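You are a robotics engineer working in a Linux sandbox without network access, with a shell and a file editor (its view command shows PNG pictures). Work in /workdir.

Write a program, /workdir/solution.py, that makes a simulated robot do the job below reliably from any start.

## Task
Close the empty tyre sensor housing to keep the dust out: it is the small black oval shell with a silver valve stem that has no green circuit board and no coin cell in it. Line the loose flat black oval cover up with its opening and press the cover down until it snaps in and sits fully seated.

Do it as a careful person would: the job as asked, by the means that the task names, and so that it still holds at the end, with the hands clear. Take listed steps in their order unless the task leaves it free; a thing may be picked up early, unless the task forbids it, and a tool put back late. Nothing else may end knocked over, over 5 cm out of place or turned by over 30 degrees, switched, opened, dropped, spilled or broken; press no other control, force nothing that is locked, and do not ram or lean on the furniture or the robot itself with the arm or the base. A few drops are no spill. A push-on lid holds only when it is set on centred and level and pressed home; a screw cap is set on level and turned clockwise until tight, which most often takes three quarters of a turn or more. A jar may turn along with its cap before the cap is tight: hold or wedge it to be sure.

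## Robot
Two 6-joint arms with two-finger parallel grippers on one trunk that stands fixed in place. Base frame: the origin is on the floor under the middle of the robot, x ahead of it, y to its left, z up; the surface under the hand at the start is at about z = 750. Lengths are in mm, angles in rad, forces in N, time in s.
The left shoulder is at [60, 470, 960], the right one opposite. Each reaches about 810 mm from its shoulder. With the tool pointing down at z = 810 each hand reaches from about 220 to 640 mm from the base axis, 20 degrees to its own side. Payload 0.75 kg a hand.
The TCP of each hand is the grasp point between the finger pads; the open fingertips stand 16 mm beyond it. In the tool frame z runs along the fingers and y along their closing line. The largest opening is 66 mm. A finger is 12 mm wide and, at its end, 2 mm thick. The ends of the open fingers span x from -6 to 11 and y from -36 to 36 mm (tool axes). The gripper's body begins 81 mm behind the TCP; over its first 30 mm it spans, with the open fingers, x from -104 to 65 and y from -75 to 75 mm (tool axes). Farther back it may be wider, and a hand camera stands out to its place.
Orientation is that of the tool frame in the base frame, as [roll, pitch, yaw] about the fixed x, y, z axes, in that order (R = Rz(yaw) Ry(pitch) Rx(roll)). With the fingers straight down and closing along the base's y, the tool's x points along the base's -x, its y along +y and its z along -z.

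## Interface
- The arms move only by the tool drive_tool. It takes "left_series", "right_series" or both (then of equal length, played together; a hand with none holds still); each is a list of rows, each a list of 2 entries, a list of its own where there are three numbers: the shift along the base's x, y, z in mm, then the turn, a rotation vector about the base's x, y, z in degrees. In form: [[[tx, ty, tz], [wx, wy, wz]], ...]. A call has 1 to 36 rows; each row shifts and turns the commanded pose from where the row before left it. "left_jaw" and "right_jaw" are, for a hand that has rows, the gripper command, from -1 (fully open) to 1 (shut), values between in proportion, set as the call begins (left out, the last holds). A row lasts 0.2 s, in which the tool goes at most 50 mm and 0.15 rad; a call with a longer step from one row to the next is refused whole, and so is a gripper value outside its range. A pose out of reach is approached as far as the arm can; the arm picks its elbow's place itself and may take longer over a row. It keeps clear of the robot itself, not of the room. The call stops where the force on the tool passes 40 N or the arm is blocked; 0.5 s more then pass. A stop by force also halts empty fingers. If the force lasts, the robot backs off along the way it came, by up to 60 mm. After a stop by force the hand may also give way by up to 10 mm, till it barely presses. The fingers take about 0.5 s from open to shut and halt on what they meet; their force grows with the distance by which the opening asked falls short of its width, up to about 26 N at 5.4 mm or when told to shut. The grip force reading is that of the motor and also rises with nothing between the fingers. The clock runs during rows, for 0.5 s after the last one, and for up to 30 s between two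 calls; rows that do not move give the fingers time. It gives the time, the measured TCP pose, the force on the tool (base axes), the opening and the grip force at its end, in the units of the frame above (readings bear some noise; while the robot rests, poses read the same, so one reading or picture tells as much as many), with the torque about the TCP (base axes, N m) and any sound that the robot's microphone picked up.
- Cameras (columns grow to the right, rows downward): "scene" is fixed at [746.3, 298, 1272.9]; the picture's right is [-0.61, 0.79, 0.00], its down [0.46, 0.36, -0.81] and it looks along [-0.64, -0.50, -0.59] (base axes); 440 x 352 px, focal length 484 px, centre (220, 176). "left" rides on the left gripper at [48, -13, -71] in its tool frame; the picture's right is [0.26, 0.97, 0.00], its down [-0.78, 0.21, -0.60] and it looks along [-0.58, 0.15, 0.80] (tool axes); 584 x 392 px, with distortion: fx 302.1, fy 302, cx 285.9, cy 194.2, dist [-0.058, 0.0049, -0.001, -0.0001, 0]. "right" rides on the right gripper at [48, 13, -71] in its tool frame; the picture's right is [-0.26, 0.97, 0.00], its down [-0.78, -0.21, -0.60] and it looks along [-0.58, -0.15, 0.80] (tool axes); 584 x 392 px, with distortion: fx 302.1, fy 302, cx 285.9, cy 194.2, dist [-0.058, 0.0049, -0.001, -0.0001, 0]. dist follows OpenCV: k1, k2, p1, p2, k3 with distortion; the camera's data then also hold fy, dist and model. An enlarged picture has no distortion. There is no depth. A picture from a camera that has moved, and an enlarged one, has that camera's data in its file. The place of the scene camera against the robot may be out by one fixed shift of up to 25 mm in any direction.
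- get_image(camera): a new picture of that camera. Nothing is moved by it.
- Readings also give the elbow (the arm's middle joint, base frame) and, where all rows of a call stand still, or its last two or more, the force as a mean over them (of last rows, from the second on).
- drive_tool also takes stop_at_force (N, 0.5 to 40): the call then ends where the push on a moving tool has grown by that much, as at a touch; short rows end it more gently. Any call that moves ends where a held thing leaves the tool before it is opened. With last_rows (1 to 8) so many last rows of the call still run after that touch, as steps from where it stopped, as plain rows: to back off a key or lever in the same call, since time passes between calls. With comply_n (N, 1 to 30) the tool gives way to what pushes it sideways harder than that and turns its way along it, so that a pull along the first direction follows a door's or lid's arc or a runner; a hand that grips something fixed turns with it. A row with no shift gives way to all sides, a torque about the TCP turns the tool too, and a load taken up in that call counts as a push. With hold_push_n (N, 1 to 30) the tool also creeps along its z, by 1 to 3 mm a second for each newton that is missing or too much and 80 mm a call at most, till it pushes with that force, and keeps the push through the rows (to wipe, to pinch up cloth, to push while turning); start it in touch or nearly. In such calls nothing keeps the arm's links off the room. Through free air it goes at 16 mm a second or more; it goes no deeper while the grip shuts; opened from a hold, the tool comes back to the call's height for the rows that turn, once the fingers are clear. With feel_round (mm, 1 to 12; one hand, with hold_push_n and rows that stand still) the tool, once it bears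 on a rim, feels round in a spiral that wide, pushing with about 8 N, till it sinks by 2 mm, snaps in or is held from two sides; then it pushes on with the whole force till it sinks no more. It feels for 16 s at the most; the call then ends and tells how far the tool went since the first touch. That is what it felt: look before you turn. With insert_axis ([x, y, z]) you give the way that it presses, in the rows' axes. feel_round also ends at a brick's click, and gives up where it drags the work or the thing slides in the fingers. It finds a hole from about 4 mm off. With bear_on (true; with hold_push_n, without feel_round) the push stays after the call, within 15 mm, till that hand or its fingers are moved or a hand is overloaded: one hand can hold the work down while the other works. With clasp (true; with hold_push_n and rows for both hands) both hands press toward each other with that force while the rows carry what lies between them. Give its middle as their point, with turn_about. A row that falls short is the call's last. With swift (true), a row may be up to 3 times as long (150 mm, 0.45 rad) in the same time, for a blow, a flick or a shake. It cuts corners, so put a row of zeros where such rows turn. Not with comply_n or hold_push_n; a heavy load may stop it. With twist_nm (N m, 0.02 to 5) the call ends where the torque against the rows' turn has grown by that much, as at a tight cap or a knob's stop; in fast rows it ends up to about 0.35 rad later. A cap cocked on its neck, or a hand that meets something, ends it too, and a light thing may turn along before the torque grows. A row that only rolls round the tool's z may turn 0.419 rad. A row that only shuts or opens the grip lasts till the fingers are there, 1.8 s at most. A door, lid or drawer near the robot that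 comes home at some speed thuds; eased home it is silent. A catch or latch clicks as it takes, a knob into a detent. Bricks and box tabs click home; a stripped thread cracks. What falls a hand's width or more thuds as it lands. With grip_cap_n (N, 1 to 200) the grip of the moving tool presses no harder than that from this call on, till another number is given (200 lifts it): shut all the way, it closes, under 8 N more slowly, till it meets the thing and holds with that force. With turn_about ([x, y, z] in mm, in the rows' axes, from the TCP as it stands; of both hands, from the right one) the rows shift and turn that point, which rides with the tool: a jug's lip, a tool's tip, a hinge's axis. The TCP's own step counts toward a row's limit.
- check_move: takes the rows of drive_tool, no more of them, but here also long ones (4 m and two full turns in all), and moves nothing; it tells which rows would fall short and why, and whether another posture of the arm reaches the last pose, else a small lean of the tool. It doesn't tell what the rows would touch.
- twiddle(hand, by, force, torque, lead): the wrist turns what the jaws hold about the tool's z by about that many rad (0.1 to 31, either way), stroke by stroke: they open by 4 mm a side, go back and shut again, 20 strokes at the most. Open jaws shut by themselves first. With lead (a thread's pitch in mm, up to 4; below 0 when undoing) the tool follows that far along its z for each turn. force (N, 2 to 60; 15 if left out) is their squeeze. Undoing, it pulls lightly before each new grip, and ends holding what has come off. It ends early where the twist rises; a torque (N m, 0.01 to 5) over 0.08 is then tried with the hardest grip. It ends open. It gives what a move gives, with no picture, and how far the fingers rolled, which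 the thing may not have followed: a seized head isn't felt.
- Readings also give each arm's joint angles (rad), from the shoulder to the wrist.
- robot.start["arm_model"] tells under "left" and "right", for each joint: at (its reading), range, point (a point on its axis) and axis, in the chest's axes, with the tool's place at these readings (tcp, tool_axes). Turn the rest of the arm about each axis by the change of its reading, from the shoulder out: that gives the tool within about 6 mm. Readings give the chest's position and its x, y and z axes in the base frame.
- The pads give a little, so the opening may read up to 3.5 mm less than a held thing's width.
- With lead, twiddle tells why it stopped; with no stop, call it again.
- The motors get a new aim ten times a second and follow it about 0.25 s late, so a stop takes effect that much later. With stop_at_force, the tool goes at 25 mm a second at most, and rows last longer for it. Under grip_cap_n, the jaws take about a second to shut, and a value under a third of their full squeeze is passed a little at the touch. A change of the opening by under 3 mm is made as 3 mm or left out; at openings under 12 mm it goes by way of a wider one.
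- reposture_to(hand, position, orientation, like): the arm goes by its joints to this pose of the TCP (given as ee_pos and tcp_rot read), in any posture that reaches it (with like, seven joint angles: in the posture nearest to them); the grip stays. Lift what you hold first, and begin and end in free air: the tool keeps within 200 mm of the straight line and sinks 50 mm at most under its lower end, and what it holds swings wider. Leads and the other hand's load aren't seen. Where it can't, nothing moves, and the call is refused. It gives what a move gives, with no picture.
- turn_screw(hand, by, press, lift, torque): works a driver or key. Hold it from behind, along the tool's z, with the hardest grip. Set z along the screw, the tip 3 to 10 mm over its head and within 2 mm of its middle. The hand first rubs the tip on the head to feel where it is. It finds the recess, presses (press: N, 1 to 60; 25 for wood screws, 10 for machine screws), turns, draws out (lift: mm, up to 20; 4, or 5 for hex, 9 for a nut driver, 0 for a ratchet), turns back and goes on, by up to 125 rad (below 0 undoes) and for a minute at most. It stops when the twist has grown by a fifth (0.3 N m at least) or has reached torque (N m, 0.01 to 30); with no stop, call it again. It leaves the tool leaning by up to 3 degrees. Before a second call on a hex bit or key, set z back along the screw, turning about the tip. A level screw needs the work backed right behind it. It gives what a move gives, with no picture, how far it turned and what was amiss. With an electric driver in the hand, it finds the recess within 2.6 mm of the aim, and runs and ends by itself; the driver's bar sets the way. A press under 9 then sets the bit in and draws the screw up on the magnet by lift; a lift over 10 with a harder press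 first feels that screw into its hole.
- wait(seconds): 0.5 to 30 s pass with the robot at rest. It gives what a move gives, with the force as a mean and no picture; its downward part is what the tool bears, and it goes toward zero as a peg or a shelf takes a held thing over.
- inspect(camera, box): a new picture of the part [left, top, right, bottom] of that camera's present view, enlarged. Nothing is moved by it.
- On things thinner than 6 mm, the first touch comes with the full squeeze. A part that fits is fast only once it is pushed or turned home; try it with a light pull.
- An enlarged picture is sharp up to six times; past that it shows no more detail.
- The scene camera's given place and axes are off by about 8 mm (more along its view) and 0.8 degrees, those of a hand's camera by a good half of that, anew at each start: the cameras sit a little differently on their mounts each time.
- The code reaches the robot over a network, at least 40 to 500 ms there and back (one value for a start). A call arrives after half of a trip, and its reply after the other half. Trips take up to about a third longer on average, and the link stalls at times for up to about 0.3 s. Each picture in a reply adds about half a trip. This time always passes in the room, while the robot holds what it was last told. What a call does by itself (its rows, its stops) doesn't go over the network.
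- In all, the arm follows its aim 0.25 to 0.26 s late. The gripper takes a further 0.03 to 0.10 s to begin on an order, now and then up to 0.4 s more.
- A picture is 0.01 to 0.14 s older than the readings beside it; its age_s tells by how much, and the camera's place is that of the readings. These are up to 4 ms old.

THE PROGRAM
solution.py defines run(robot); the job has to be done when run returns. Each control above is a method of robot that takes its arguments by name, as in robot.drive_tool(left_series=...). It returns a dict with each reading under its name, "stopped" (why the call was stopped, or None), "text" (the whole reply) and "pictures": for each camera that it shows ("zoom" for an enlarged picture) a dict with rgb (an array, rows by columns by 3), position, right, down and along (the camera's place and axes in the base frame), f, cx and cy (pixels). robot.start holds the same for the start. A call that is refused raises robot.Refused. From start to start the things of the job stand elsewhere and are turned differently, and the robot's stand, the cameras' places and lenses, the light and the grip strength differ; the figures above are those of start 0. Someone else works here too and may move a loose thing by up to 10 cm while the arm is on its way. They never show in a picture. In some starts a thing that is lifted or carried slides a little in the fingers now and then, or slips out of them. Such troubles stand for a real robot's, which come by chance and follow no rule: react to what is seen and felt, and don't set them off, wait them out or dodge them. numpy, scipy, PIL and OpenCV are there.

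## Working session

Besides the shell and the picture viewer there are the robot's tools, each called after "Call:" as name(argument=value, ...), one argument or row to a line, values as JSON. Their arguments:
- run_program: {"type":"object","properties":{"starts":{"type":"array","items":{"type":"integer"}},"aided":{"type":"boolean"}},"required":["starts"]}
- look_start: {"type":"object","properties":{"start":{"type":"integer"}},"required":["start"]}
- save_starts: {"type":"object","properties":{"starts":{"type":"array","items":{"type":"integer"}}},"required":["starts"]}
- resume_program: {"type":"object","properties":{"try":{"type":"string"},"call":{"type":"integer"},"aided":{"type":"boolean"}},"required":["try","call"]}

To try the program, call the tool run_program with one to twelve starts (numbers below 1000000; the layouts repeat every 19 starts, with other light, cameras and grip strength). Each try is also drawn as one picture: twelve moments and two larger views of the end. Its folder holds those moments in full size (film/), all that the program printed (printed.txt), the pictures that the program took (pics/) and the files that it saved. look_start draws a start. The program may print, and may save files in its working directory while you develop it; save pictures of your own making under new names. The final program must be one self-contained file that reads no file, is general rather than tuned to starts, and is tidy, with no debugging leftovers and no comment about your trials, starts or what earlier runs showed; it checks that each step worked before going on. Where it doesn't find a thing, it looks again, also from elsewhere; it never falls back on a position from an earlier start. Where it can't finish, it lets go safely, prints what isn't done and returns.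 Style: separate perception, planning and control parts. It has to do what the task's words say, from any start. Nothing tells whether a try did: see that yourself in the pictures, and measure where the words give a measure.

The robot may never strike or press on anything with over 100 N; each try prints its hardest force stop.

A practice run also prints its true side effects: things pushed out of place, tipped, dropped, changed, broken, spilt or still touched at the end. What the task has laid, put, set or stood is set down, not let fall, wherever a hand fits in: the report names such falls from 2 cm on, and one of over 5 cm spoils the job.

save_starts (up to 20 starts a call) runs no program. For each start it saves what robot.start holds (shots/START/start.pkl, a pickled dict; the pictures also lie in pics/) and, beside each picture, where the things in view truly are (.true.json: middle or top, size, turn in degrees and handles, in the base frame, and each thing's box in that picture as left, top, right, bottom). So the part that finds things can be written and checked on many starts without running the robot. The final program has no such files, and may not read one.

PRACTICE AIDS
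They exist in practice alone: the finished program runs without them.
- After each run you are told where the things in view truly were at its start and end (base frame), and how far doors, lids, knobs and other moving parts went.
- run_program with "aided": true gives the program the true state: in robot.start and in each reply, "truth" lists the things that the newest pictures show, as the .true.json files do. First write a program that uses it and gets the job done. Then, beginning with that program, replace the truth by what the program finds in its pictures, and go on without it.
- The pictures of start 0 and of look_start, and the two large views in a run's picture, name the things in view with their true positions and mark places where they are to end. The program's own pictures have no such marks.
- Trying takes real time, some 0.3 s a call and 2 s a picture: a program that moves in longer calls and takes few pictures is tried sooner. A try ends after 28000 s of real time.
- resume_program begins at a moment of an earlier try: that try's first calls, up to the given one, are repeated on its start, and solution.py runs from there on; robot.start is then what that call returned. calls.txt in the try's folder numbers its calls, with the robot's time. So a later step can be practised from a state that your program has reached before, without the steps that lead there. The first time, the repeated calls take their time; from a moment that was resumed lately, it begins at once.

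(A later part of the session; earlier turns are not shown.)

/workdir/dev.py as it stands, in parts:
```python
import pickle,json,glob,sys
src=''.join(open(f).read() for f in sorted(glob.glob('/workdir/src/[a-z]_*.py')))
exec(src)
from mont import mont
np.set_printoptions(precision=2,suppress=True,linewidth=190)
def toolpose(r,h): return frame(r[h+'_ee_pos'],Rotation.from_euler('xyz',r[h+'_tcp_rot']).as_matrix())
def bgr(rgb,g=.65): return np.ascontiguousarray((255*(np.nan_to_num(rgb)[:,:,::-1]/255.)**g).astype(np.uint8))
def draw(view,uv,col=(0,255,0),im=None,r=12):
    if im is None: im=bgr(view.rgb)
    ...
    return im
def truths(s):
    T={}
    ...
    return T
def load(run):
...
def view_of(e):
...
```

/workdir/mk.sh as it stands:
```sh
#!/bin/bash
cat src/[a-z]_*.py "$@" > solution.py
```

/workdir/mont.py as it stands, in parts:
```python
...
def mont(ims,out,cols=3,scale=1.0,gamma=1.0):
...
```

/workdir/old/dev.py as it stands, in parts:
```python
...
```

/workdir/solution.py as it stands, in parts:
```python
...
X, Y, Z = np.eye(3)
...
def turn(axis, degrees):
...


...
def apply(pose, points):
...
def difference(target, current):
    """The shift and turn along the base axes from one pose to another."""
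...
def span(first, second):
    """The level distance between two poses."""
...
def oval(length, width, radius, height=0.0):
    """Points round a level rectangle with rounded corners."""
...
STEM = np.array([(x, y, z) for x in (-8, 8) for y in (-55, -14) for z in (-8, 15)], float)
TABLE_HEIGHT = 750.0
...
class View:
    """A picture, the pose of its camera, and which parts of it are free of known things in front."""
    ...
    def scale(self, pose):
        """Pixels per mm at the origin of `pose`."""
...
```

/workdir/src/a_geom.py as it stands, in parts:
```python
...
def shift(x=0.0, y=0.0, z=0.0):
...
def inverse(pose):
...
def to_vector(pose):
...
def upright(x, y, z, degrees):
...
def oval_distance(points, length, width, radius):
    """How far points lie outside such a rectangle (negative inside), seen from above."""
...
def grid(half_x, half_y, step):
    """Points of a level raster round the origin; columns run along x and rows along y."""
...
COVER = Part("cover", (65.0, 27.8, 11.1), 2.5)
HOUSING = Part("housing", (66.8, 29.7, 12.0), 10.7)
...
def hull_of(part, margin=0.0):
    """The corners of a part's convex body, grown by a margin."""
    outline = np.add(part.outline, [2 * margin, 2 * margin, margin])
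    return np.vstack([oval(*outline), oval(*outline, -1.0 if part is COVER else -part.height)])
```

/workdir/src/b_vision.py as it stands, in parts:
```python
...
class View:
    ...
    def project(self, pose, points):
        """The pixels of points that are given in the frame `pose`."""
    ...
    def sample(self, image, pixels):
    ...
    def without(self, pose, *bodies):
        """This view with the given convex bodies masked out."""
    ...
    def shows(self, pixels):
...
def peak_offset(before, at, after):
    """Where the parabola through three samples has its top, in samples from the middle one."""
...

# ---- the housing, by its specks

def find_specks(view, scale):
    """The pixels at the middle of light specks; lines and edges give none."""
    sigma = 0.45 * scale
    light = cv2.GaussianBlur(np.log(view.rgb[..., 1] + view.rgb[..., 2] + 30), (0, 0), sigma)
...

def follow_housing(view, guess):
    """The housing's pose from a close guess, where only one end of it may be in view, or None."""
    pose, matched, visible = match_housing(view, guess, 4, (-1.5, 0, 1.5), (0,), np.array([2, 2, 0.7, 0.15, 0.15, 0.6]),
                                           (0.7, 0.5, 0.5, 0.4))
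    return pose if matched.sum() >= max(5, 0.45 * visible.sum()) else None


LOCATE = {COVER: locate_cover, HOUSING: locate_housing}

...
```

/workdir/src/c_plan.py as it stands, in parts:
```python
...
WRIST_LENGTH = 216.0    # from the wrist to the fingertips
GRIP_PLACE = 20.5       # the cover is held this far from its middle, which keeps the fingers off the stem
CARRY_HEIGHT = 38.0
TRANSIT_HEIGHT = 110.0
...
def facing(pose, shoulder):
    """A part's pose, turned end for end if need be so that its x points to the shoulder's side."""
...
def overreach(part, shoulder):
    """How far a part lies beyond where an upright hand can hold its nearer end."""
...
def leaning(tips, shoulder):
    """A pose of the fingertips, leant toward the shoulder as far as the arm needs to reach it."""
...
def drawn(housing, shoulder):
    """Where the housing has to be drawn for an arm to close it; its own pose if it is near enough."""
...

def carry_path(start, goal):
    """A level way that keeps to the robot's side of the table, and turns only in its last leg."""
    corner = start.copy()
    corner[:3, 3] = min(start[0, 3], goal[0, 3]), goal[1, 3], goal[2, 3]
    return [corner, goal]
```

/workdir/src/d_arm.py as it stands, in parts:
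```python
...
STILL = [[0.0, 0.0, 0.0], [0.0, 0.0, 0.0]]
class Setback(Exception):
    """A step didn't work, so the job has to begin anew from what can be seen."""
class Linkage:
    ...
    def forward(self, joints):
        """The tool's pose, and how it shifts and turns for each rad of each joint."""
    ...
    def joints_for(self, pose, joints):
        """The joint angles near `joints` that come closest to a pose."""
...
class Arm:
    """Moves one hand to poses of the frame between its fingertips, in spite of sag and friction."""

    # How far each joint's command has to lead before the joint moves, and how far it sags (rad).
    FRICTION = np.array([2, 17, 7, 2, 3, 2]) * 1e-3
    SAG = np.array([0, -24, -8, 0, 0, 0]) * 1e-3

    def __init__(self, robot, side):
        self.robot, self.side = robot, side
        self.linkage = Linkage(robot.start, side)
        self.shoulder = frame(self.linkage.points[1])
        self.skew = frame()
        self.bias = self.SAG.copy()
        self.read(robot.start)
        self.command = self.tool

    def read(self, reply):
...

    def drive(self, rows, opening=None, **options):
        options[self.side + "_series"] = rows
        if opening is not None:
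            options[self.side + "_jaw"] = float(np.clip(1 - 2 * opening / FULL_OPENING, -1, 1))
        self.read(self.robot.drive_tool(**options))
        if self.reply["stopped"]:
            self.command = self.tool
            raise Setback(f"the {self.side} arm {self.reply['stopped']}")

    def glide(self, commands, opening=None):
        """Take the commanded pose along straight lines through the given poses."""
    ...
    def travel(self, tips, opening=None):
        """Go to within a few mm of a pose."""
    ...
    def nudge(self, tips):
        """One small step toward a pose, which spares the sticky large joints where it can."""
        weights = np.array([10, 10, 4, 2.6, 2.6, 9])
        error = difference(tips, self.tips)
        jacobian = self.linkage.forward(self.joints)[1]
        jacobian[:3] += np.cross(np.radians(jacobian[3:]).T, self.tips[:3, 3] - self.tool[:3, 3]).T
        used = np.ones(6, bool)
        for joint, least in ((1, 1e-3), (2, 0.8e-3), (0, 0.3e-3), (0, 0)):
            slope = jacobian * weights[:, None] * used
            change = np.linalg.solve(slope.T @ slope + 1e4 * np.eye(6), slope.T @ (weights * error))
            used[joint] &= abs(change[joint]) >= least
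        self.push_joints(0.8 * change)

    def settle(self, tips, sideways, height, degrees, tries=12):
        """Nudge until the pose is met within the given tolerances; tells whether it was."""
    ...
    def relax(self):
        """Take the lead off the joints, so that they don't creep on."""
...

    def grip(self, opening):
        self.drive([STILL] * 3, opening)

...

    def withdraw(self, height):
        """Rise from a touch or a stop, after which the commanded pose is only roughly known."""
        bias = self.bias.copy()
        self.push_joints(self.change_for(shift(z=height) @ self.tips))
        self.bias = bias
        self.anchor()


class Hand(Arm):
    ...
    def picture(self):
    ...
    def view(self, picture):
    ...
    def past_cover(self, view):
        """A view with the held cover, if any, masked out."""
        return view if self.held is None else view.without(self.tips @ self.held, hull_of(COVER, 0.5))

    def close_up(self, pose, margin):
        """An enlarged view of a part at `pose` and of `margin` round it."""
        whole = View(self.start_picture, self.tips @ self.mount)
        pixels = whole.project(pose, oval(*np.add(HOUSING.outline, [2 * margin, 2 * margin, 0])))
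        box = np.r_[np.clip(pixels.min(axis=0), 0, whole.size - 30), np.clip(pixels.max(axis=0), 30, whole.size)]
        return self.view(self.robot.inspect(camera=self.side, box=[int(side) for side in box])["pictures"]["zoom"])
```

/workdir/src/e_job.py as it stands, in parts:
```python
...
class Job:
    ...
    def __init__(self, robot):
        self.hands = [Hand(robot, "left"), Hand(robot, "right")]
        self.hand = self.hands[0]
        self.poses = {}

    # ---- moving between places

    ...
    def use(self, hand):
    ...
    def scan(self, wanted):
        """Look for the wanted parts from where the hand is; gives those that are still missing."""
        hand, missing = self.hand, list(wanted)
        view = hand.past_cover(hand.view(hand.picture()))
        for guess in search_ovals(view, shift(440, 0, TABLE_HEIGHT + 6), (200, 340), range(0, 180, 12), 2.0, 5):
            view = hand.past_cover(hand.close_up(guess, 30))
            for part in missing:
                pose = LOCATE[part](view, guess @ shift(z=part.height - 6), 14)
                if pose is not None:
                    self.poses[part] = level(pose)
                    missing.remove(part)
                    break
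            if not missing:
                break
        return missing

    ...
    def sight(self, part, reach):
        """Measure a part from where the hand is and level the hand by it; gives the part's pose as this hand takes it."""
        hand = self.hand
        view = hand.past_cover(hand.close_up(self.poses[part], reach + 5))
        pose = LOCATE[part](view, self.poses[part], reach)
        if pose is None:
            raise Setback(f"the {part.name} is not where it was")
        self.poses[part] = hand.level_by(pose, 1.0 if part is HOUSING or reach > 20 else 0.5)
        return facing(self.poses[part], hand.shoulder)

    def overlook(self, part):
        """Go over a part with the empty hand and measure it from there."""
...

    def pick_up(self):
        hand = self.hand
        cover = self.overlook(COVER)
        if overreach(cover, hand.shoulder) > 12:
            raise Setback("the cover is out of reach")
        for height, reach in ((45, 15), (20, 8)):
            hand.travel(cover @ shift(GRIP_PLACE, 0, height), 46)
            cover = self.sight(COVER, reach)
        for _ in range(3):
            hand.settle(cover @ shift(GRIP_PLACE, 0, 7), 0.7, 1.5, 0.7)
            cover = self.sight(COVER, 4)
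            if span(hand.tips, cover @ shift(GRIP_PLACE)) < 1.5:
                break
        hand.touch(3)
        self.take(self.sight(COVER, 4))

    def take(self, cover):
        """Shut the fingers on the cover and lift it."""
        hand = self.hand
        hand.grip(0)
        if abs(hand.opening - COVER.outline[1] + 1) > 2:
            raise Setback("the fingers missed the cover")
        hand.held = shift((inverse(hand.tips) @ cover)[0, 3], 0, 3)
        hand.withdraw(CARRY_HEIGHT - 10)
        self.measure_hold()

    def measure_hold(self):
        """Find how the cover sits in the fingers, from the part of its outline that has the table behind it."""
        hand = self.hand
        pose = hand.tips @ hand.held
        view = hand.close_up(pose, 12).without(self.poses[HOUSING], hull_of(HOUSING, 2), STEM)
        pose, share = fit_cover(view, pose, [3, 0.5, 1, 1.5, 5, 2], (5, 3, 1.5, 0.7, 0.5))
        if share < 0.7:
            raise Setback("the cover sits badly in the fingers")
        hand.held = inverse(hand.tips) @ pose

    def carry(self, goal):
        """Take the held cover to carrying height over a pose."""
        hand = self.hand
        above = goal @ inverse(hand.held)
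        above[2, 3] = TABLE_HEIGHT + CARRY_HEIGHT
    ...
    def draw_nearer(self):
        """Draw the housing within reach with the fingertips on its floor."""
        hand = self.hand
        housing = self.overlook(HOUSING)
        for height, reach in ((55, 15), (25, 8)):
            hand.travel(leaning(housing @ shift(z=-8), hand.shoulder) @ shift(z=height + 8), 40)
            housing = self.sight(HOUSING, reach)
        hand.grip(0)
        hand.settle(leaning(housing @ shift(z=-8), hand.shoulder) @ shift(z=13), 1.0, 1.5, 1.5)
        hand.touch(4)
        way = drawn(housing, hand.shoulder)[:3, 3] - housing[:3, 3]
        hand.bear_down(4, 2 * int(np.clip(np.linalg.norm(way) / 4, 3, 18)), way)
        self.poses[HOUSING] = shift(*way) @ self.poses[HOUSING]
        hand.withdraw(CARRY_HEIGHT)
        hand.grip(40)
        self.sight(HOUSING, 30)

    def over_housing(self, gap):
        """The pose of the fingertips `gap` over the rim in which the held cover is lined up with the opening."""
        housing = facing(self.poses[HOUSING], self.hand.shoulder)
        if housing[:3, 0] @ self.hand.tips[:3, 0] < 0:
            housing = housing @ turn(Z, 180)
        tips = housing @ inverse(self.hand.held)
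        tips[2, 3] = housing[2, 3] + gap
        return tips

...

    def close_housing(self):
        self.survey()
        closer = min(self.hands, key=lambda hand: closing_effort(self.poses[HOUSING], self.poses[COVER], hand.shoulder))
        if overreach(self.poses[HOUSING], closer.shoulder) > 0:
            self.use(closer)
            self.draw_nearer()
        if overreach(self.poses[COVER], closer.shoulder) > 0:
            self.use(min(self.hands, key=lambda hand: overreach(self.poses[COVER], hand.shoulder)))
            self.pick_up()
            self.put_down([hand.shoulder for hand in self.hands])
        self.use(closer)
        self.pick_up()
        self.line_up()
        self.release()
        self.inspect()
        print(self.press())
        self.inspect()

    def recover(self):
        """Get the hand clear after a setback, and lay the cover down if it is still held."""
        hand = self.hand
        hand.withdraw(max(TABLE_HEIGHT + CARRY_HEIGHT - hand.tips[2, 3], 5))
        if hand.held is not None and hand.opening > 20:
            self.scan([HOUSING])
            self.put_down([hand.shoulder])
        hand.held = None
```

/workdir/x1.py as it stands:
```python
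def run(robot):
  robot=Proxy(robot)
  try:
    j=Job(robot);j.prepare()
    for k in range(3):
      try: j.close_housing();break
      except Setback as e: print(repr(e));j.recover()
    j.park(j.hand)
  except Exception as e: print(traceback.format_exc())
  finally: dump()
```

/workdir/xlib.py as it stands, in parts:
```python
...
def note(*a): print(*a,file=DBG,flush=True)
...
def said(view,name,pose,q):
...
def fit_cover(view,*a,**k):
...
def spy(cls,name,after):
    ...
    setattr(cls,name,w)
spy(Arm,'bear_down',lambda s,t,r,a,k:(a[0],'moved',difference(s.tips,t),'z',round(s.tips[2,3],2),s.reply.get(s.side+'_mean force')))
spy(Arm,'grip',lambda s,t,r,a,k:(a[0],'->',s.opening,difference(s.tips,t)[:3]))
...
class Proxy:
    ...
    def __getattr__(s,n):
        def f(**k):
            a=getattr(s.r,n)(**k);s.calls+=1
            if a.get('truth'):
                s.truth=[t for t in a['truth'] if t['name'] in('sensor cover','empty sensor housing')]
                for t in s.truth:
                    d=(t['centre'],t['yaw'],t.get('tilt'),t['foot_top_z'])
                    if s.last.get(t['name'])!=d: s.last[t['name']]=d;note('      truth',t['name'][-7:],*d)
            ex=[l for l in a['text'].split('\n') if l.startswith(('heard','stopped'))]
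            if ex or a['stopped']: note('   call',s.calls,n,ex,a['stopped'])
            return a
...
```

```bash
cd /workdir; cat runs/029_start7/printed.txt; grep -E "^(left|right|up)" runs/029_start7/dbg.txt; cat > t16.py <<'EOF'
from dev import *
D=pickle.load(open(sys.argv[1],'rb'))
for side in('left','right'):
  E=[d for d in D if d['side']==side]
  for g in range(0,len(E),11):
    e=E[g:g+11];dq=np.array([d['qc']-d['q'] for d in e]);tau=np.array([-d['J'].T@np.r_[d['F'],d['T']] for d in e])
    print(side,[ (round(np.polyfit(dq[:,k],tau[:,k],1)[0]),round(np.ptp(dq[:,k])*1e3)) for k in range(6)])
EOF
python3 t16.py runs/029_start7/D.pkl
```

```text
left 330 250 2 [ 5.27 -3.83 12.74] [-0.26  1.1  -0.09 -0.02  0.23 -0.09]
left 330 250 4 [ 3.62 -2.82 15.36] [-0.23  1.08 -0.1  -0.09  0.11 -0.09]
left 330 250 8 [ 0.61 -0.85 18.14] [-0.27  0.97 -0.12  0.21 -0.11 -0.09]
left 330 250 12 [ 0.26 -1.67 20.95] [-0.3   1.01 -0.21 -0.02  0.   -0.21]
left 330 250 16 [ 2.58 -2.79 22.62] [-0.27  1.05 -0.22  0.09 -0.11 -0.21]
left 330 250 20 [ 1.15 -1.15 25.09] [-0.27  0.95 -0.32  0.09 -0.11 -0.21]
left 330 250 24 [ 3.24 -4.27 27.63] [-0.34  0.95 -0.33  0.09 -0.23 -0.21]
left 330 250 16 [-4.49  4.27 19.39] [-0.34  0.98 -0.23  0.21 -0.23 -0.21]
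left 330 250 8 [-6.16  3.84 15.95] [-0.3   0.95 -0.11  0.09 -0.   -0.21]
left 330 250 2 [-1.35  1.1  11.53] [-0.3   1.08 -0.01  0.21 -0.   -0.21]
up [ 0.53  0.15 20.28  0.09 -0.11 -0.21]
left 400 0 2 [ 13.29 -18.56   8.03] [-0.25  1.32 -0.08  0.43  0.17  0.03]
left 400 0 4 [ 13.48 -18.18   9.3 ] [-0.25  1.27 -0.08  0.26  0.17  0.03]
left 400 0 8 [-3.22  4.02  9.7 ] [-0.43  1.31 -0.09  0.38  0.11 -0.02]
left 400 0 12 [ 10.8  -16.11  15.53] [-0.33  1.19 -0.19  0.32  0.11  0.02]
left 400 0 16 [ 12.37 -17.63  18.5 ] [-0.3   1.2  -0.2   0.32 -0.   -0.09]
left 400 0 20 [ 4.43 -7.78 21.41] [-0.4   1.2  -0.3   0.32 -0.   -0.09]
left 400 0 24 [  9.18 -14.    25.38] [-0.34  1.13 -0.32  0.43 -0.23 -0.09]
left 400 0 16 [-11.5   14.78  17.81] [-0.37  1.23 -0.21  0.43 -0.11 -0.09]
left 400 0 8 [-10.54  14.04  10.14] [-0.4   1.35 -0.1   0.49 -0.   -0.09]
left 400 0 2 [-12.6   16.8    5.64] [-0.43  1.31  0.01  0.38  0.11 -0.09]
up [-0.25  1.57 16.72  0.61  0.17  0.02]
left 330 -40 2 [ 3.81 -6.53  7.3 ] [ 0.05  1.14 -0.08  0.15 -0.17 -0.03]
left 330 -40 4 [-2.02  3.53  8.54] [ 0.05  1.14 -0.08  0.15 -0.17 -0.03]
left 330 -40 8 [ 1.45 -1.24 12.87] [-0.05  1.14 -0.18  0.15 -0.17 -0.03]
left 330 -40 12 [ 1.11 -2.   16.03] [-0.02  1.13 -0.19  0.09 -0.29 -0.09]
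left 330 -40 16 [-8.8  14.62 17.69] [-0.12  1.15 -0.29  0.15 -0.29 -0.09]
left 330 -40 20 [-4.64  7.66 21.86] [-0.09  1.03 -0.3   0.09 -0.4  -0.09]
left 330 -40 24 [ 2.98 -6.69 26.59] [-0.06  1.03 -0.41  0.09 -0.52 -0.09]
left 330 -40 16 [-5.19  9.23 18.05] [-0.06  1.03 -0.21  0.09 -0.52 -0.09]
left 330 -40 8 [-9.18 16.66 11.65] [-0.09  1.17 -0.1   0.21 -0.4  -0.09]
left 330 -40 2 [ 2.33 -5.09  5.99] [ 0.05  1.23 -0.08  0.09 -0.17 -0.09]
up [ 0.14  0.19 16.86  0.32  0.23 -0.03]
right 330 -300 2 [ 3.68  0.91 10.58] [-1.38 -0.48  0.04 -0.32  0.29 -0.09]
right 330 -300 4 [ 3.46  0.29 16.07] [-1.28 -0.59 -0.06 -0.32  0.29 -0.02]
right 330 -300 8 [ 4.33  3.43 19.67] [-1.1  -0.76 -0.09 -0.09 -0.    0.32]
right 330 -300 12 [-4.04 -2.59 20.49] [-1.17 -0.76 -0.1  -0.09 -0.11  0.32]
right 330 -300 16 [ 6.63  2.84 23.35] [-1.17 -0.86 -0.2  -0.09 -0.11  0.38]
right 330 -300 20 [ 3.54  2.29 25.15] [-1.15 -0.86 -0.21 -0.09 -0.17  0.38]
right 330 -300 24 [ 2.31  1.77 28.41] [-1.05 -0.96 -0.21 -0.09 -0.17  0.38]
right 330 -300 16 [-5.45 -2.31 18.52] [-1.17 -0.76 -0.1  -0.09 -0.11  0.38]
right 330 -300 8 [-1.47  0.36 16.61] [-1.1  -0.66 -0.09 -0.03 -0.    0.49]
right 330 -300 2 [-3.36 -0.53 11.49] [-1.2  -0.56  0.01 -0.09 -0.    0.38]
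up [ 3.12  1.31 22.44  0.44 -0.8   0.09]
right 470 -100 2 [3.93 2.89 4.75] [-0.9  -1.65  1.58 -0.09 -0.    0.21]
right 470 -100 4 [3.68 2.51 7.51] [-0.74 -1.99  0.16 -0.21 -0.23  0.32]
right 470 -100 8 [-9.79 -9.18  9.11] [-0.74 -2.02  0.06 -0.32 -0.23  0.32]
right 470 -100 12 [-9.35 -7.85 13.56] [-0.75 -2.04 -0.03 -0.38 -0.17  0.32]
right 470 -100 16 [ 5.73  5.62 17.46] [-0.62 -2.14 -0.04 -0.38 -0.29  0.32]
right 470 -100 20 [-2.92 -1.25 19.97] [-0.65 -2.2  -0.16 -0.61 -0.52  0.37]
right 470 -100 24 [ 9.13  9.27 24.7 ] [-0.65 -2.22 -0.26 -0.6  -0.52  0.49]
right 470 -100 16 [ 0.77  2.66 18.95] [-0.63 -2.1  -0.14 -0.49 -0.23  0.61]
right 470 -100 8 [11.82 10.78 12.87] [-0.65 -1.98 -0.03 -0.49 -0.17  0.49]
right 470 -100 2 [7.15 6.67 7.77] [-0.8  -1.96  0.08 -0.44 -0.    0.38]
up [ 0.73  0.34 19.57 -0.15 -0.11  0.21]
right 350 0 2 [ 8.44 13.92  9.39] [-0.5  -0.9  -0.09 -0.26 -0.    0.32]
right 350 0 4 [ 7.   11.36 11.96] [-0.47 -0.89 -0.1  -0.21 -0.12  0.32]
right 350 0 8 [-4.09 -5.85 11.96] [-0.47 -0.99 -0.1  -0.21 -0.12  0.32]
right 350 0 12 [ 2.54  5.17 16.73] [-0.37 -0.99 -0.2  -0.21 -0.12  0.32]
right 350 0 16 [-0.33  0.63 18.9 ] [-0.35 -1.06 -0.21 -0.09 -0.17  0.32]
right 350 0 20 [ 5.65 10.87 22.79] [-0.32 -1.02 -0.32  0.02 -0.29  0.32]
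right 350 0 24 [ 4.13  8.68 25.73] [-0.29 -1.15 -0.33 -0.03 -0.4   0.38]
right 350 0 16 [ 5.92 10.38 19.8 ] [-0.39 -1.08 -0.33 -0.15 -0.4   0.38]
right 350 0 8 [ 5.71  9.15 14.08] [-0.47 -0.9  -0.1  -0.21 -0.12  0.49]
right 350 0 2 [-0.04 -1.4   7.77] [-0.57 -0.98  0.   -0.21 -0.12  0.26]
up [ 0.53  0.27 16.6  -0.03 -0.11  0.21]
left [(15, 5), (217, 34), (280, 19), (-4, 11), (39, 4), (5, 15)]
left [(60, 3), (249, 53), (287, 34), (42, 8), (12, 13), (18, 5)]
left [(87, 4), (214, 60), (241, 22), (43, 7), (220, 10), (22, 4)]
right [(-406, 2), (192, 32), (387, 13), (25, 5), (-24, 10), (12, 14)]
right [(227, 4), (240, 57), (316, 25), (13, 9), (-146, 9), (6, 8)]
right [(173, 2), (182, 91), (377, 17), (28, 8), (47, 10), (0, 8)]
```

```bash
cd /workdir; cp -r src old/src3; python3 - <<'EOF'
import re
def sub(path,old,new,count=1):
    s=open(path).read();assert old in s,(path,old);open(path,'w').write(s.replace(old,new,count))
def between(path,a,b,new):
    s=open(path).read();i=s.index(a);j=s.index(b,i) if b else len(s);open(path,'w').write(s[:i]+new+s[j:])
sub('src/a_geom.py','-1.0 if part is COVER','-1.5 if part is COVER')
between('src/b_vision.py','def follow_housing','LOCATE = ','''def rim_pattern(view, housing, margin):
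    """The fine pattern in the plane of the housing's rim, seen from above, and where it is in view."""
    places = grid(34 + margin, 16 + margin, PATTERN_STEP) + 0.3 * Z
    pixels = view.project(housing, places)
    seen = view.shows(pixels).astype(np.float32)
    light = np.log(np.nan_to_num(view.sample(view.rgb, pixels))[..., 1:].sum(axis=-1) + 30) * seen
    fine, coarse = (cv2.GaussianBlur(light, (0, 0), sigma) / (cv2.GaussianBlur(seen, (0, 0), sigma) + 1e-3)
                    for sigma in (1.2, 5))
    return np.clip(fine - coarse, -0.25, 0.25) * seen, seen


def learn_rim(view, housing):
    """The pattern of the rim alone, and the band that it fills."""
    pattern, seen = rim_pattern(view, housing, 0)
    band = seen * (np.abs(oval_distance(grid(34, 16, PATTERN_STEP), *HOUSING.outline) + 1.5) < 1.3)
    return pattern * band, band


def follow_rim(view, rim, guess, reach):
    """The housing's pose by what shows of its rim, from a guess that is shifted by up to `reach`, or None."""
    known, band = rim
    pattern, seen = rim_pattern(view, guess, reach)
    shared, known_energy, seen_energy = (cv2.matchTemplate(image, template, cv2.TM_CCORR) for image, template in
                                         ((pattern, known), (seen, known ** 2), (pattern ** 2, band)))
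    floor = 0.02 * np.sum(known ** 2)
    scores = shared / np.sqrt((np.abs(known_energy) + floor) * (np.abs(seen_energy) + floor))
    row, column = np.add(np.unravel_index(scores[1:-1, 1:-1].argmax(), np.subtract(scores.shape, 2)), 1)
    peak = np.array([column + peak_offset(*scores[row, column - 1:column + 2]),
                     row + peak_offset(*scores[row - 1:row + 2, column])])
    view.scores = scores
    return guess @ shift(*peak * PATTERN_STEP - reach) if scores[row, column] > 0.1 else None


''')
sub('src/b_vision.py','# ---- the housing, by its specks\n','# ---- the housing, by its specks\n\nPATTERN_STEP = 0.2\n\n')
EOF
cat > t17.py <<'EOF'
from dev import *
o=[]
for run,ref,idx,reach in [('026.10',35,[45,46,47,48,49,50,51,52],4),('026.10',12,[25],8),('026.3',27,[35,37],8)]:
  L=load(run);e=L[ref];H0=[p for n,p in e['fits'] if n=='housing'][0];rim=learn_rim(view_of(e),H0)
  for i in idx:
    e=L[i];v=view_of(e);H=e['poses']['housing']
    if e['held'] is not None: v=v.without(e['tips']@e['held'],hull_of(COVER,.5))
    else: v=v.without(facing(H,e['tips']@shift(100))@upright(-.4,.15,2.6,5),hull_of(COVER,.3))
    p=follow_rim(v,rim,H,reach);s=v.scores.copy();m=s.max();r,c=np.unravel_index(s.argmax(),s.shape);s[max(r-5,0):r+6,max(c-5,0):c+6]=0
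    f=[q for n,q in e['fits'] if n=='housing']
    print(run,i,round(m,2),round(s.max(),2),to_vector(inverse(H)@p)[:2],to_vector(inverse(H)@f[0])[[0,1,5]] if f else '')
    pat=rim_pattern(v,p,0)[0];o.append(np.dstack([np.uint8(127+500*pat),np.uint8(127+500*pat),np.uint8(127+500*rim[0])]))
mont(o,'v/a.png',4,1.1)
EOF
python3 t17.py
```

```text
026.10 45 0.2 0.16 [ 0.01 -0.52] [ 0.22 -4.76  0.12]
026.10 46 0.65 0.22 [-0.84 -0.13] [-0.81 -0.24  0.19]
026.10 47 0.68 0.18 [0.46 0.36] [ 0.41  0.44 -0.15]
026.10 48 0.47 0.36 [-0.2  -0.23] [ 0.02  0.1  -0.53]
026.10 49 0.47 0.41 [-0.27 -0.07] [-0.26 -0.27  0.4 ]
026.10 50 0.42 0.32 [ 0.52 -0.15] [ 0.59 -0.13 -0.19]
026.10 51 0.31 0.31 [ 0.65 -0.56] 
026.10 52 0.37 0.28 [ 0.77 -0.17] 
026.10 25 0.69 0.18 [ 0.92 -5.64] [ 0.84 -3.04 -1.27]
026.3 35 0.6 0.27 [-2.29  1.82] [-2.39  1.85  0.11]
026.3 37 0.69 0.27 [-0.72 -5.98] [ 0.62 -3.89 -0.12]
```

View /workdir/v/a.png

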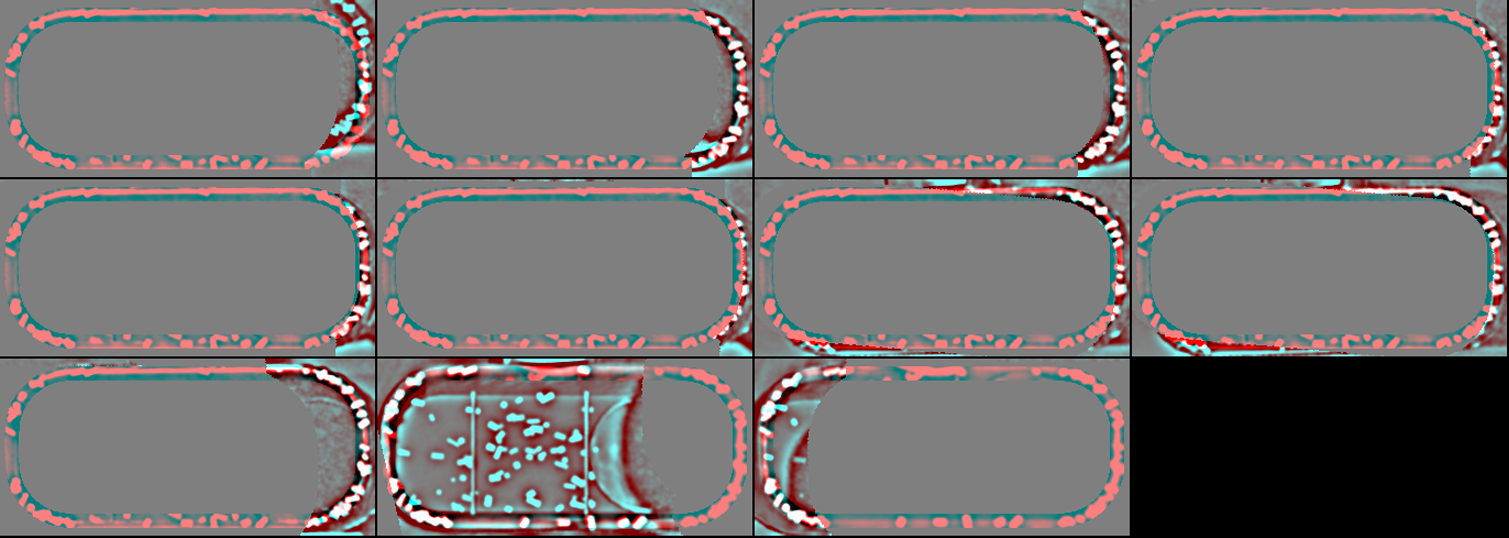

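```bash
cd /workdir; cat > ed.py <<'EOF'
def sub(path,old,new,count=1):
    path='/workdir/'+path
    s=open(path).read();assert old in s,(path,old);open(path,'w').write(s.replace(old,new,count))
def between(path,a,b,new):
    path='/workdir/'+path
    s=open(path).read();i=s.index(a);j=s.index(b,i) if b else len(s);open(path,'w').write(s[:i]+new+s[j:])
EOF
python3 - <<'EOF'
from ed import *
sub('src/c_plan.py','GRIP_PLACE = 20.5 ','GRIP_PLACE = 16.5 ')
sub('src/c_plan.py','CARRY_HEIGHT = 38.0','CARRY_HEIGHT = 36.0')
sub('src/c_plan.py','def carry_path','''def hovering(housing, held, gap):
    """The pose of the fingertips in which the held cover is lined up, and it and they are `gap` over the rim."""
    tips = housing @ shift(z=COVER.height) @ inverse(held)
    lowest = apply(tips, [(x, y, 0) for x in (-6, 6) for y in (-15, 15)])[:, 2].min()
    return shift(z=gap + max(housing[2, 3] - lowest, 0)) @ tips


def misalignment(cover, housing):
    """How far a cover is out of line with the opening: along its length, and sideways at its worse end."""
    ends = apply(inverse(housing) @ cover, np.outer([-30, 30], X))
    return abs(ends[:, 0].mean()), np.abs(ends[:, 1]).max()


def carry_path''')
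sub('src/d_arm.py','''    # How far each joint's command has to lead before the joint moves, and how far it sags (rad).
''','''    # How far each joint's command has to lead before the joint moves, how far it sags (rad), and its N mm per rad.
''')
sub('src/d_arm.py','''0, 0, 0]) * 1e-3

''','''0, 0, 0]) * 1e-3
    STIFFNESS = np.array([43, 220, 260, 20, 37, 10]) * 1e3

''')
sub('src/d_arm.py','''    def drive(self, rows,''','''    def jacobian(self):
        """How the fingertips shift and turn for each rad of each joint."""
        jacobian = self.linkage.forward(self.joints)[1]
        jacobian[:3] += np.cross(np.radians(jacobian[3:]).T, self.tips[:3, 3] - self.tool[:3, 3]).T
        return jacobian

    def drive(self, rows,''')
sub('src/d_arm.py','''        error = difference(tips, self.tips)
        jacobian = self.linkage.forward(self.joints)[1]
        jacobian[:3] += np.cross(np.radians(jacobian[3:]).T, self.tips[:3, 3] - self.tool[:3, 3]).T
''','''        error, jacobian = difference(tips, self.tips), self.jacobian()
''')
between('src/d_arm.py','    def grip(self','    def withdraw','''    def grip(self, opening, force=200):
        self.drive([STILL], opening, grip_cap_n=force)
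        self.drive([STILL] * 2)

    def touch(self, slide=(0, 0, 0)):
        """Creep along the fingers until they bear lightly on something, while sliding by the given way."""
        rows = int(np.clip(np.linalg.norm(slide) / 4, 5, 18))
        self.drive([[list(np.divide(slide, rows)), STILL[1]]] * rows + [STILL] * 5, hold_push_n=3)
        self.command = self.linkage.forward(self.joints + self.bias + self.FRICTION * Y[[0, 1, 0, 0, 0, 0]] + self.strain(3))[0]

    def land(self):
        """Sink onto what lies 5 to 15 mm below. A short move down sets the joints' friction that way first."""
        self.travel(shift(z=-3) @ self.tips)
        self.touch()

    def strain(self, force):
        """How far the joints' commands have to lead for the fingertips to press straight down with a force."""
        return -force * self.jacobian()[2] / self.STIFFNESS

    def press_harder(self, force):
        """Add to the force with which the fingertips bear down, without dragging them sideways."""
        commanded = self.linkage.joints_for(self.command, self.joints)
        self.glide([self.linkage.forward(commanded + self.strain(force))[0]])

''')
sub('src/d_arm.py','hull_of(COVER, 0.5)','hull_of(COVER, 0.3)')
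between('src/d_arm.py','    def close_up',None,'''    def close_up(self, margin, *poses):
        """An enlarged view of the parts at these poses and of `margin` round them."""
        whole = View(self.start_picture, self.tips @ self.mount)
        outline = oval(*np.add(HOUSING.outline, [2 * margin, 2 * margin, margin]))
        pixels = np.vstack([whole.project(pose, outline) for pose in poses])
        box = np.r_[np.clip(pixels.min(axis=0), 0, whole.size - 30), np.clip(pixels.max(axis=0), 30, whole.size)]
        return self.view(self.robot.inspect(camera=self.side, box=[int(side) for side in box])["pictures"]["zoom"])
''')
J='src/e_job.py'
sub(J,'hand.close_up(guess, 30)','hand.close_up(30, guess)')
sub(J,'''        view = hand.past_cover(hand.close_up(self.poses[part], reach + 5))
''','''        view = hand.past_cover(hand.close_up(reach + 5, self.poses[part]))
''')
sub(J,'''            raise Setback(f"the {part.name} is not where it was")
''','''            raise Setback(f"the {part.name} is not where it was")
        if part is HOUSING and hand.held is None:
            self.rim = learn_rim(view, pose)
''')
sub(J,'''        self.poses = {}
''','''        self.poses = {}
        self.rim = None
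''')
between(J,'    def pick_up','    def carry','''    def pick_up(self):
        hand = self.hand
        cover = self.overlook(COVER)
        if overreach(cover, hand.shoulder) > 12:
            raise Setback("the cover is out of reach")
        for height, reach in ((45, 15), (20, 8)):
            hand.travel(cover @ shift(GRIP_PLACE, 0, height), 39)
            cover = self.sight(COVER, reach)
        for _ in range(3):
            hand.settle(cover @ shift(GRIP_PLACE, 0, 7), 0.7, 1.5, 0.7)
            cover = self.sight(COVER, 4)
            if span(hand.tips, cover @ shift(GRIP_PLACE)) < 1.5:
                break
        hand.land()
        self.take(self.sight(COVER, 4))

    def take(self, cover):
        """Shut the fingers on the cover, gently at first so that it doesn't tip up, and lift it."""
        hand = self.hand
        for _ in range(3):
            hand.grip(0, 7)
            if hand.opening < COVER.outline[1] + 0.5:
                break
        if abs(hand.opening - COVER.outline[1] + 0.5) > 1.5:
            hand.grip(39, 7)
            raise Setback("the fingers missed the cover")
        hand.grip(0)
        hand.held = shift((inverse(hand.tips) @ cover)[0, 3], 0, 2)
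        hand.withdraw(TABLE_HEIGHT + CARRY_HEIGHT - 8 - hand.tips[2, 3])
        self.measure_hold()

    def measure_hold(self):
        """Find how the cover sits in the fingers."""
        hand = self.hand
        pose = hand.tips @ hand.held
        pose, share = fit_cover(hand.close_up(10, pose), pose, [3, 0.5, 1, 1.5, 5, 2], (5, 3, 1.5, 0.7, 0.5))
        if share < 0.75:
            raise Setback("the cover sits badly in the fingers")
        hand.held = inverse(hand.tips) @ pose

    def has_slid(self, view):
        """Whether the held cover's free end, which has the table behind it, has moved in the picture."""
        pose = self.hand.tips @ self.hand.held
        clear = view.without(self.poses[HOUSING], hull_of(HOUSING, 1), STEM)
        found, share = fit_cover(clear, pose, [1, 0.3, 0.3, 0.3, 2, 0.5], (3, 1.5, 0.5))
        moved = np.linalg.norm(view.project(found, -32 * X) - view.project(pose, -32 * X)) / view.scale(pose)
        note('   slid',round(moved,2),share)
        return share < 0.6 or moved > 0.4

''')
sub(J,'''        hand.touch(3)
        self.poses[COVER]''','''        hand.land()
        self.poses[COVER]''')
between(J,'        hand.touch(4)\n        way','        self.poses[HOUSING] = shift','''        hand.land()
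        way = drawn(housing, hand.shoulder)[:3, 3] - housing[:3, 3]
        hand.touch(way)
''')
between(J,'    def over_housing','    def close_housing','''    def opening(self):
        """The housing's pose, end for end if need be so that it points the same way as the hand."""
        housing = self.poses[HOUSING]
        return housing if housing[:3, 0] @ self.hand.tips[:3, 0] > 0 else housing @ turn(Z, 180)

    def hover(self, ahead, gap):
        """The pose of the fingertips with the held cover `gap` over the rim and `ahead` of the opening."""
        return leaning(hovering(self.opening() @ shift(-ahead), self.hand.held, gap), self.hand.shoulder)

    def follow(self, view, reach):
        pose = follow_rim(view, self.rim, self.poses[HOUSING], reach)
        if pose is None:
            raise Setback("the housing is not where it was")
        self.poses[HOUSING] = pose

    def watch(self, reach):
        """Follow the housing past the held cover's end; tells whether the cover still sits as it did."""
        hand = self.hand
        view = hand.close_up(reach + 3, self.poses[HOUSING], hand.tips @ hand.held)
        if self.has_slid(view):
            return False
        self.follow(hand.past_cover(view), reach)
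        return True

    def descend(self):
        """From over the housing, line the cover up just over the opening; tells whether it stayed put in the fingers."""
        hand = self.hand
        for ahead, gap, reach in ((12, 16, 7), (0, 10, 5)):
            hand.travel(self.hover(ahead, gap))
            if not self.watch(reach):
                return False
        for gap in (6, 4, 4, 4, 4, 4, 4, 4):
            hand.settle(self.hover(0, gap), 0.25, 0.9, 0.35, 6)
            hand.relax()
            if not self.watch(2):
                return False
            along, across = misalignment(hand.tips @ hand.held, self.opening())
            note('   misalignment',along,across)
            if along < 0.4 and across < 0.3 and abs(hand.tips[2, 3] - self.hover(0, 4)[2, 3]) < 1.5:
                return True
        raise Setback("the cover would not line up")

    def line_up(self):
        """Carry the held cover to the housing and line it up."""
        hand = self.hand
        self.carry(facing(self.poses[HOUSING], hand.shoulder) @ shift(-35))
        self.sight(HOUSING, 30)
        for _ in range(4):
            hand.travel(self.hover(28, 20))
            if self.has_slid(hand.close_up(10, hand.tips @ hand.held)):
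                self.measure_hold()
                hand.travel(self.hover(28, 20))
            self.sight(HOUSING, 10)
            if self.descend():
                return
            hand.travel(self.hover(0, 20))
        raise Setback("the cover keeps sliding in the fingers")

    def release(self):
        hand = self.hand
        hand.held = None
        hand.grip(39)

    def inspect(self, height):
        """The pose of the cover that lies on the housing, against the opening."""
        hand = self.hand
        view = hand.close_up(7, self.poses[HOUSING])
        cover, share = fit_cover(view, self.opening() @ shift(z=height), [2, 2, 0.1, 0.2, 0.2, 3], (3, 1.5, 0.7, 0.5))
        self.follow(view.without(cover, hull_of(COVER, 0.2)), 2)
        note('   INSPECT',to_vector(inverse(self.opening())@cover),share)
        return inverse(self.opening()) @ cover

    def press(self):
        """Press on the cover's middle with the shut fingers, harder by steps, until it snaps."""
        hand = self.hand
        middle = self.opening()
        hand.travel(shift(z=10) @ hand.tips)
        hand.travel(leaning(middle @ shift(z=18), hand.shoulder), 0)
        hand.settle(leaning(middle @ shift(z=11), hand.shoulder), 0.7, 1.5, 1.0)
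        hand.land()
        added = 0
        while added < 24 and "snap" not in hand.reply["text"]:
            hand.press_harder(3)
            added += 3
        snapped = "snap" in hand.reply["text"]
        hand.press_harder(3)
        hand.press_harder(-added - 3)
        hand.withdraw(15)
        return snapped

''')
sub(J,'''        self.use(closer)
        self.pick_up()
        self.line_up()
        self.release()
        self.inspect()
        print(self.press())
        self.inspect()
''','''        self.use(closer)
        self.overlook(HOUSING)
        self.pick_up()
        self.line_up()
        self.release()
        self.inspect(2.6)
        print(self.press())
        self.hand.travel(self.opening() @ shift(GRIP_PLACE, 0, 12), 45)
        self.inspect(1.5)
''')
sub(J,'''            self.scan([HOUSING])
''','')
sub('xlib.py',"""spy(Arm,'bear_down',lambda s,t,r,a,k:(a[0],'moved',""","""_fr=follow_rim
def follow_rim(view,rim,guess,reach):
    p=_fr(view,rim,guess,reach);s=view.scores.copy();m=s.max();r,c=np.unravel_index(s.argmax(),s.shape);s[max(r-5,0):r+6,max(c-5,0):c+6]=0
    if p is not None: said(view,'housing',p,f'ncc {m:.2f}/{s.max():.2f} d {to_vector(inverse(guess)@p)[:2]}')
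    else: note('rim lost',m)
    return p
spy(Arm,'press_harder',lambda s,t,r,a,k:(a[0],'moved',difference(s.tips,t),'z',round(s.tips[2,3],2),s.reply.get(s.side+'_wrist_force')))
spy(Arm,'touch',lambda s,t,r,a,k:('moved',""")
sub('xlib.py',"if s.last.get(t['name'])!=d: s.last[t['name']]=d;note","o=s.last.get(t['name'])\n                    if not o or (n in('inspect','get_image') and o!=d) or (t['name'][0]=='e' and o!=d): s.last[t['name']]=d;note")
EOF
./mk.sh xlib.py x1.py; python3 -c "import ast;ast.parse(open('solution.py').read())"
```

```text
(no output)
```

Call:
run_program(
  starts=[2,22],
  aided=true,
)

```text
start 2: the program ran to its end; ended at 155 s after 122 calls; force stops 0; side effects: none; picture: runs/030_start2/film.png
truly, at the start (base frame, mm): empty sensor housing middle [418.0, -16.0, 763.0], turned -87.0 degrees; spares box lid middle [620.0, 176.0, 898.0], turned to -0.0 degrees (shut 0.0, open 150.0); sensor cover middle [400.0, 100.0, 751.0], turned -90.0 degrees; nail brush middle [490.0, 430.0, 767.0], turned -115.0 degrees; spares box middle [622.0, 184.0, 825.0], turned -21.0 degrees; valve nut middle [431.0, -19.0, 764.0], turned to 0.0 degrees (shut 0.0, open 720.0); old coin cell middle [600.0, -156.0, 753.0], turned -77.0 degrees; sensor board middle [606.0, -181.0, 753.0], turned -77.0 degrees; sponge middle [565.0, 570.0, 766.0]; zip bag flap middle [626.0, -56.0, 752.0], turned to -0.0 degrees (shut 0.0, open 120.0); zip bag middle [637.0, -70.0, 753.0], turned -90.0 degrees; new coin cell middle [649.0, -85.0, 753.0], turned 28.0 degrees; zip bag flap middle [666.0, -157.0, 752.0], turned to -0.0 degrees (shut 0.0, open 120.0); new coin cell middle [684.0, -137.0, 755.0], turned -66.0 degrees; zip bag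 middle [675.0, -171.0, 753.0], turned -90.0 degrees; old coin cell middle [696.0, -13.0, 755.0], turned -83.0 degrees
truly, at the end (base frame, mm): empty sensor housing middle [421.0, -17.0, 763.0], turned -87.0 degrees; nail brush middle [490.0, 430.0, 767.0], turned -115.0 degrees; bare sensor board middle [522.0, -547.0, 753.0], turned -95.0 degrees; tester button middle [550.0, -593.0, 774.0], slid to -0.0 (shut 0.0, open 2.0); sponge middle [565.0, 570.0, 766.0]; spares box lid middle [620.0, 176.0, 898.0], turned to -0.0 degrees (shut 0.0, open 150.0); new coin cell middle [511.0, -652.0, 753.0], turned -50.0 degrees; sensor cover middle [402.0, -17.0, 761.0], turned -87.0 degrees; spares box middle [622.0, 184.0, 825.0], turned -21.0 degrees
truly, parts that move: spares box lid turns from 0 (shut) to 150 (open) degrees: -0 at the start, -0 to -0 on the way, -0 at the end; valve nut turns from 0 (shut) to 720 (open) degrees: 0 at the start, 0 to 0 on the way, -0 at the end; zip bag flap turns from 0 (shut) to 120 (open) degrees: -0 at the start, -0 to -0 on the way, -0 at the end; zip bag flap turns from 0 (shut) to 120 (open) degrees: -0 at the start, -0 to -0 on the way, -0 at the end; lamp switch slides from 0 (shut) to 12 (open) mm: 12 at the start, 12 to 12 on the way, 12 at the end; tester button slides from 0 (shut) to 2 (open) mm: -0 at the start, -0 to -0 on the way, -0 at the end; zip bag flap turns from 0 (shut) to 120 (open) degrees: -0 at the start, -0 to -0 on the way, -0 at the end; valve nut turns from 0 (shut) to 720 (open) degrees: 0 at the start, 0 to 0 on the way, 0 at the end
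True

start 22: the program ran to its end; ended at 318 s after 273 calls; force stops 0; side effects: none; picture: runs/030_start22/film.png
truly, at the start (base frame, mm): empty sensor housing middle [376.0, -116.0, 763.0], turned 152.0 degrees; sensor cover middle [400.0, 100.0, 751.0], turned -90.0 degrees; spares box lid middle [620.0, 176.0, 898.0], turned to -0.0 degrees (shut 0.0, open 150.0); valve nut middle [367.0, -126.0, 764.0], turned to 0.0 degrees (shut 0.0, open 720.0); spares box middle [622.0, 184.0, 825.0], turned -21.0 degrees; thread spool middle [664.0, 168.0, 774.0], turned -90.0 degrees; nail brush middle [490.0, 430.0, 767.0], turned -115.0 degrees; zip bag flap middle [626.0, -56.0, 752.0], turned to -0.0 degrees (shut 0.0, open 120.0); zip bag middle [637.0, -70.0, 753.0], turned -90.0 degrees; old coin cell middle [600.0, -156.0, 753.0], turned -77.0 degrees; old coin cell middle [696.0, -13.0, 755.0], turned -83.0 degrees; new coin cell middle [649.0, -85.0, 753.0], turned 28.0 degrees; sensor board middle [606.0, -181.0, 753.0], turned -77.0 degrees; open tyre sensor middle [716.0, -24.0, 763.0], turned -83.0 degrees; sensor board middle [699.0, -38.0, 755.0], turned -83.0 degrees; valve nut middle [730.0, -28.0, 765.0], turned to 0.0 degrees (shut 0.0, open 720.0)
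truly, at the end (base frame, mm): empty sensor housing middle [372.0, -132.0, 763.0], turned 164.0 degrees; lamp switch middle [283.0, 586.0, 786.0], slid to 12.0 (shut 0.0, open 12.0); nail brush middle [490.0, 430.0, 767.0], turned -115.0 degrees; valve nut middle [365.0, -143.0, 764.0], turned to 0.0 degrees (shut 0.0, open 720.0); sensor cover middle [377.0, -113.0, 761.0], turned 165.0 degrees; bare sensor board middle [522.0, -547.0, 753.0], turned -95.0 degrees; sponge middle [565.0, 570.0, 766.0]; spares box lid middle [620.0, 176.0, 898.0], turned to -0.0 degrees (shut 0.0, open 150.0); marker pen middle [490.0, 680.0, 759.0], turned -15.0 degrees; spares box middle [622.0, 184.0, 825.0], turned -21.0 degrees; cell tester middle [600.0, -585.0, 764.0], turned -90.0 degrees
truly, parts that move: spares box lid turns from 0 (shut) to 150 (open) degrees: -0 at the start, -0 to -0 on the way, -0 at the end; valve nut turns from 0 (shut) to 720 (open) degrees: 0 at the start, 0 to 0 on the way, 0 at the end; zip bag flap turns from 0 (shut) to 120 (open) degrees: -0 at the start, -0 to -0 on the way, -0 at the end; valve nut turns from 0 (shut) to 720 (open) degrees: 0 at the start, 0 to 0 on the way, 0 at the end; valve nut turns from 0 (shut) to 720 (open) degrees: 0 at the start, 0 to 0 on the way, 0 at the end; zip bag flap turns from 0 (shut) to 120 (open) degrees: -0 at the start, -0 to -0 on the way, -0 at the end; zip bag flap turns from 0 (shut) to 120 (open) degrees: -0 at the start, -0 to -0 on the way, -0 at the end; lamp switch slides from 0 (shut) to 12 (open) mm: 12 at the start, 12 to 12 on the way, 12 at the end
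Setback('the cover would not line up')
True
```

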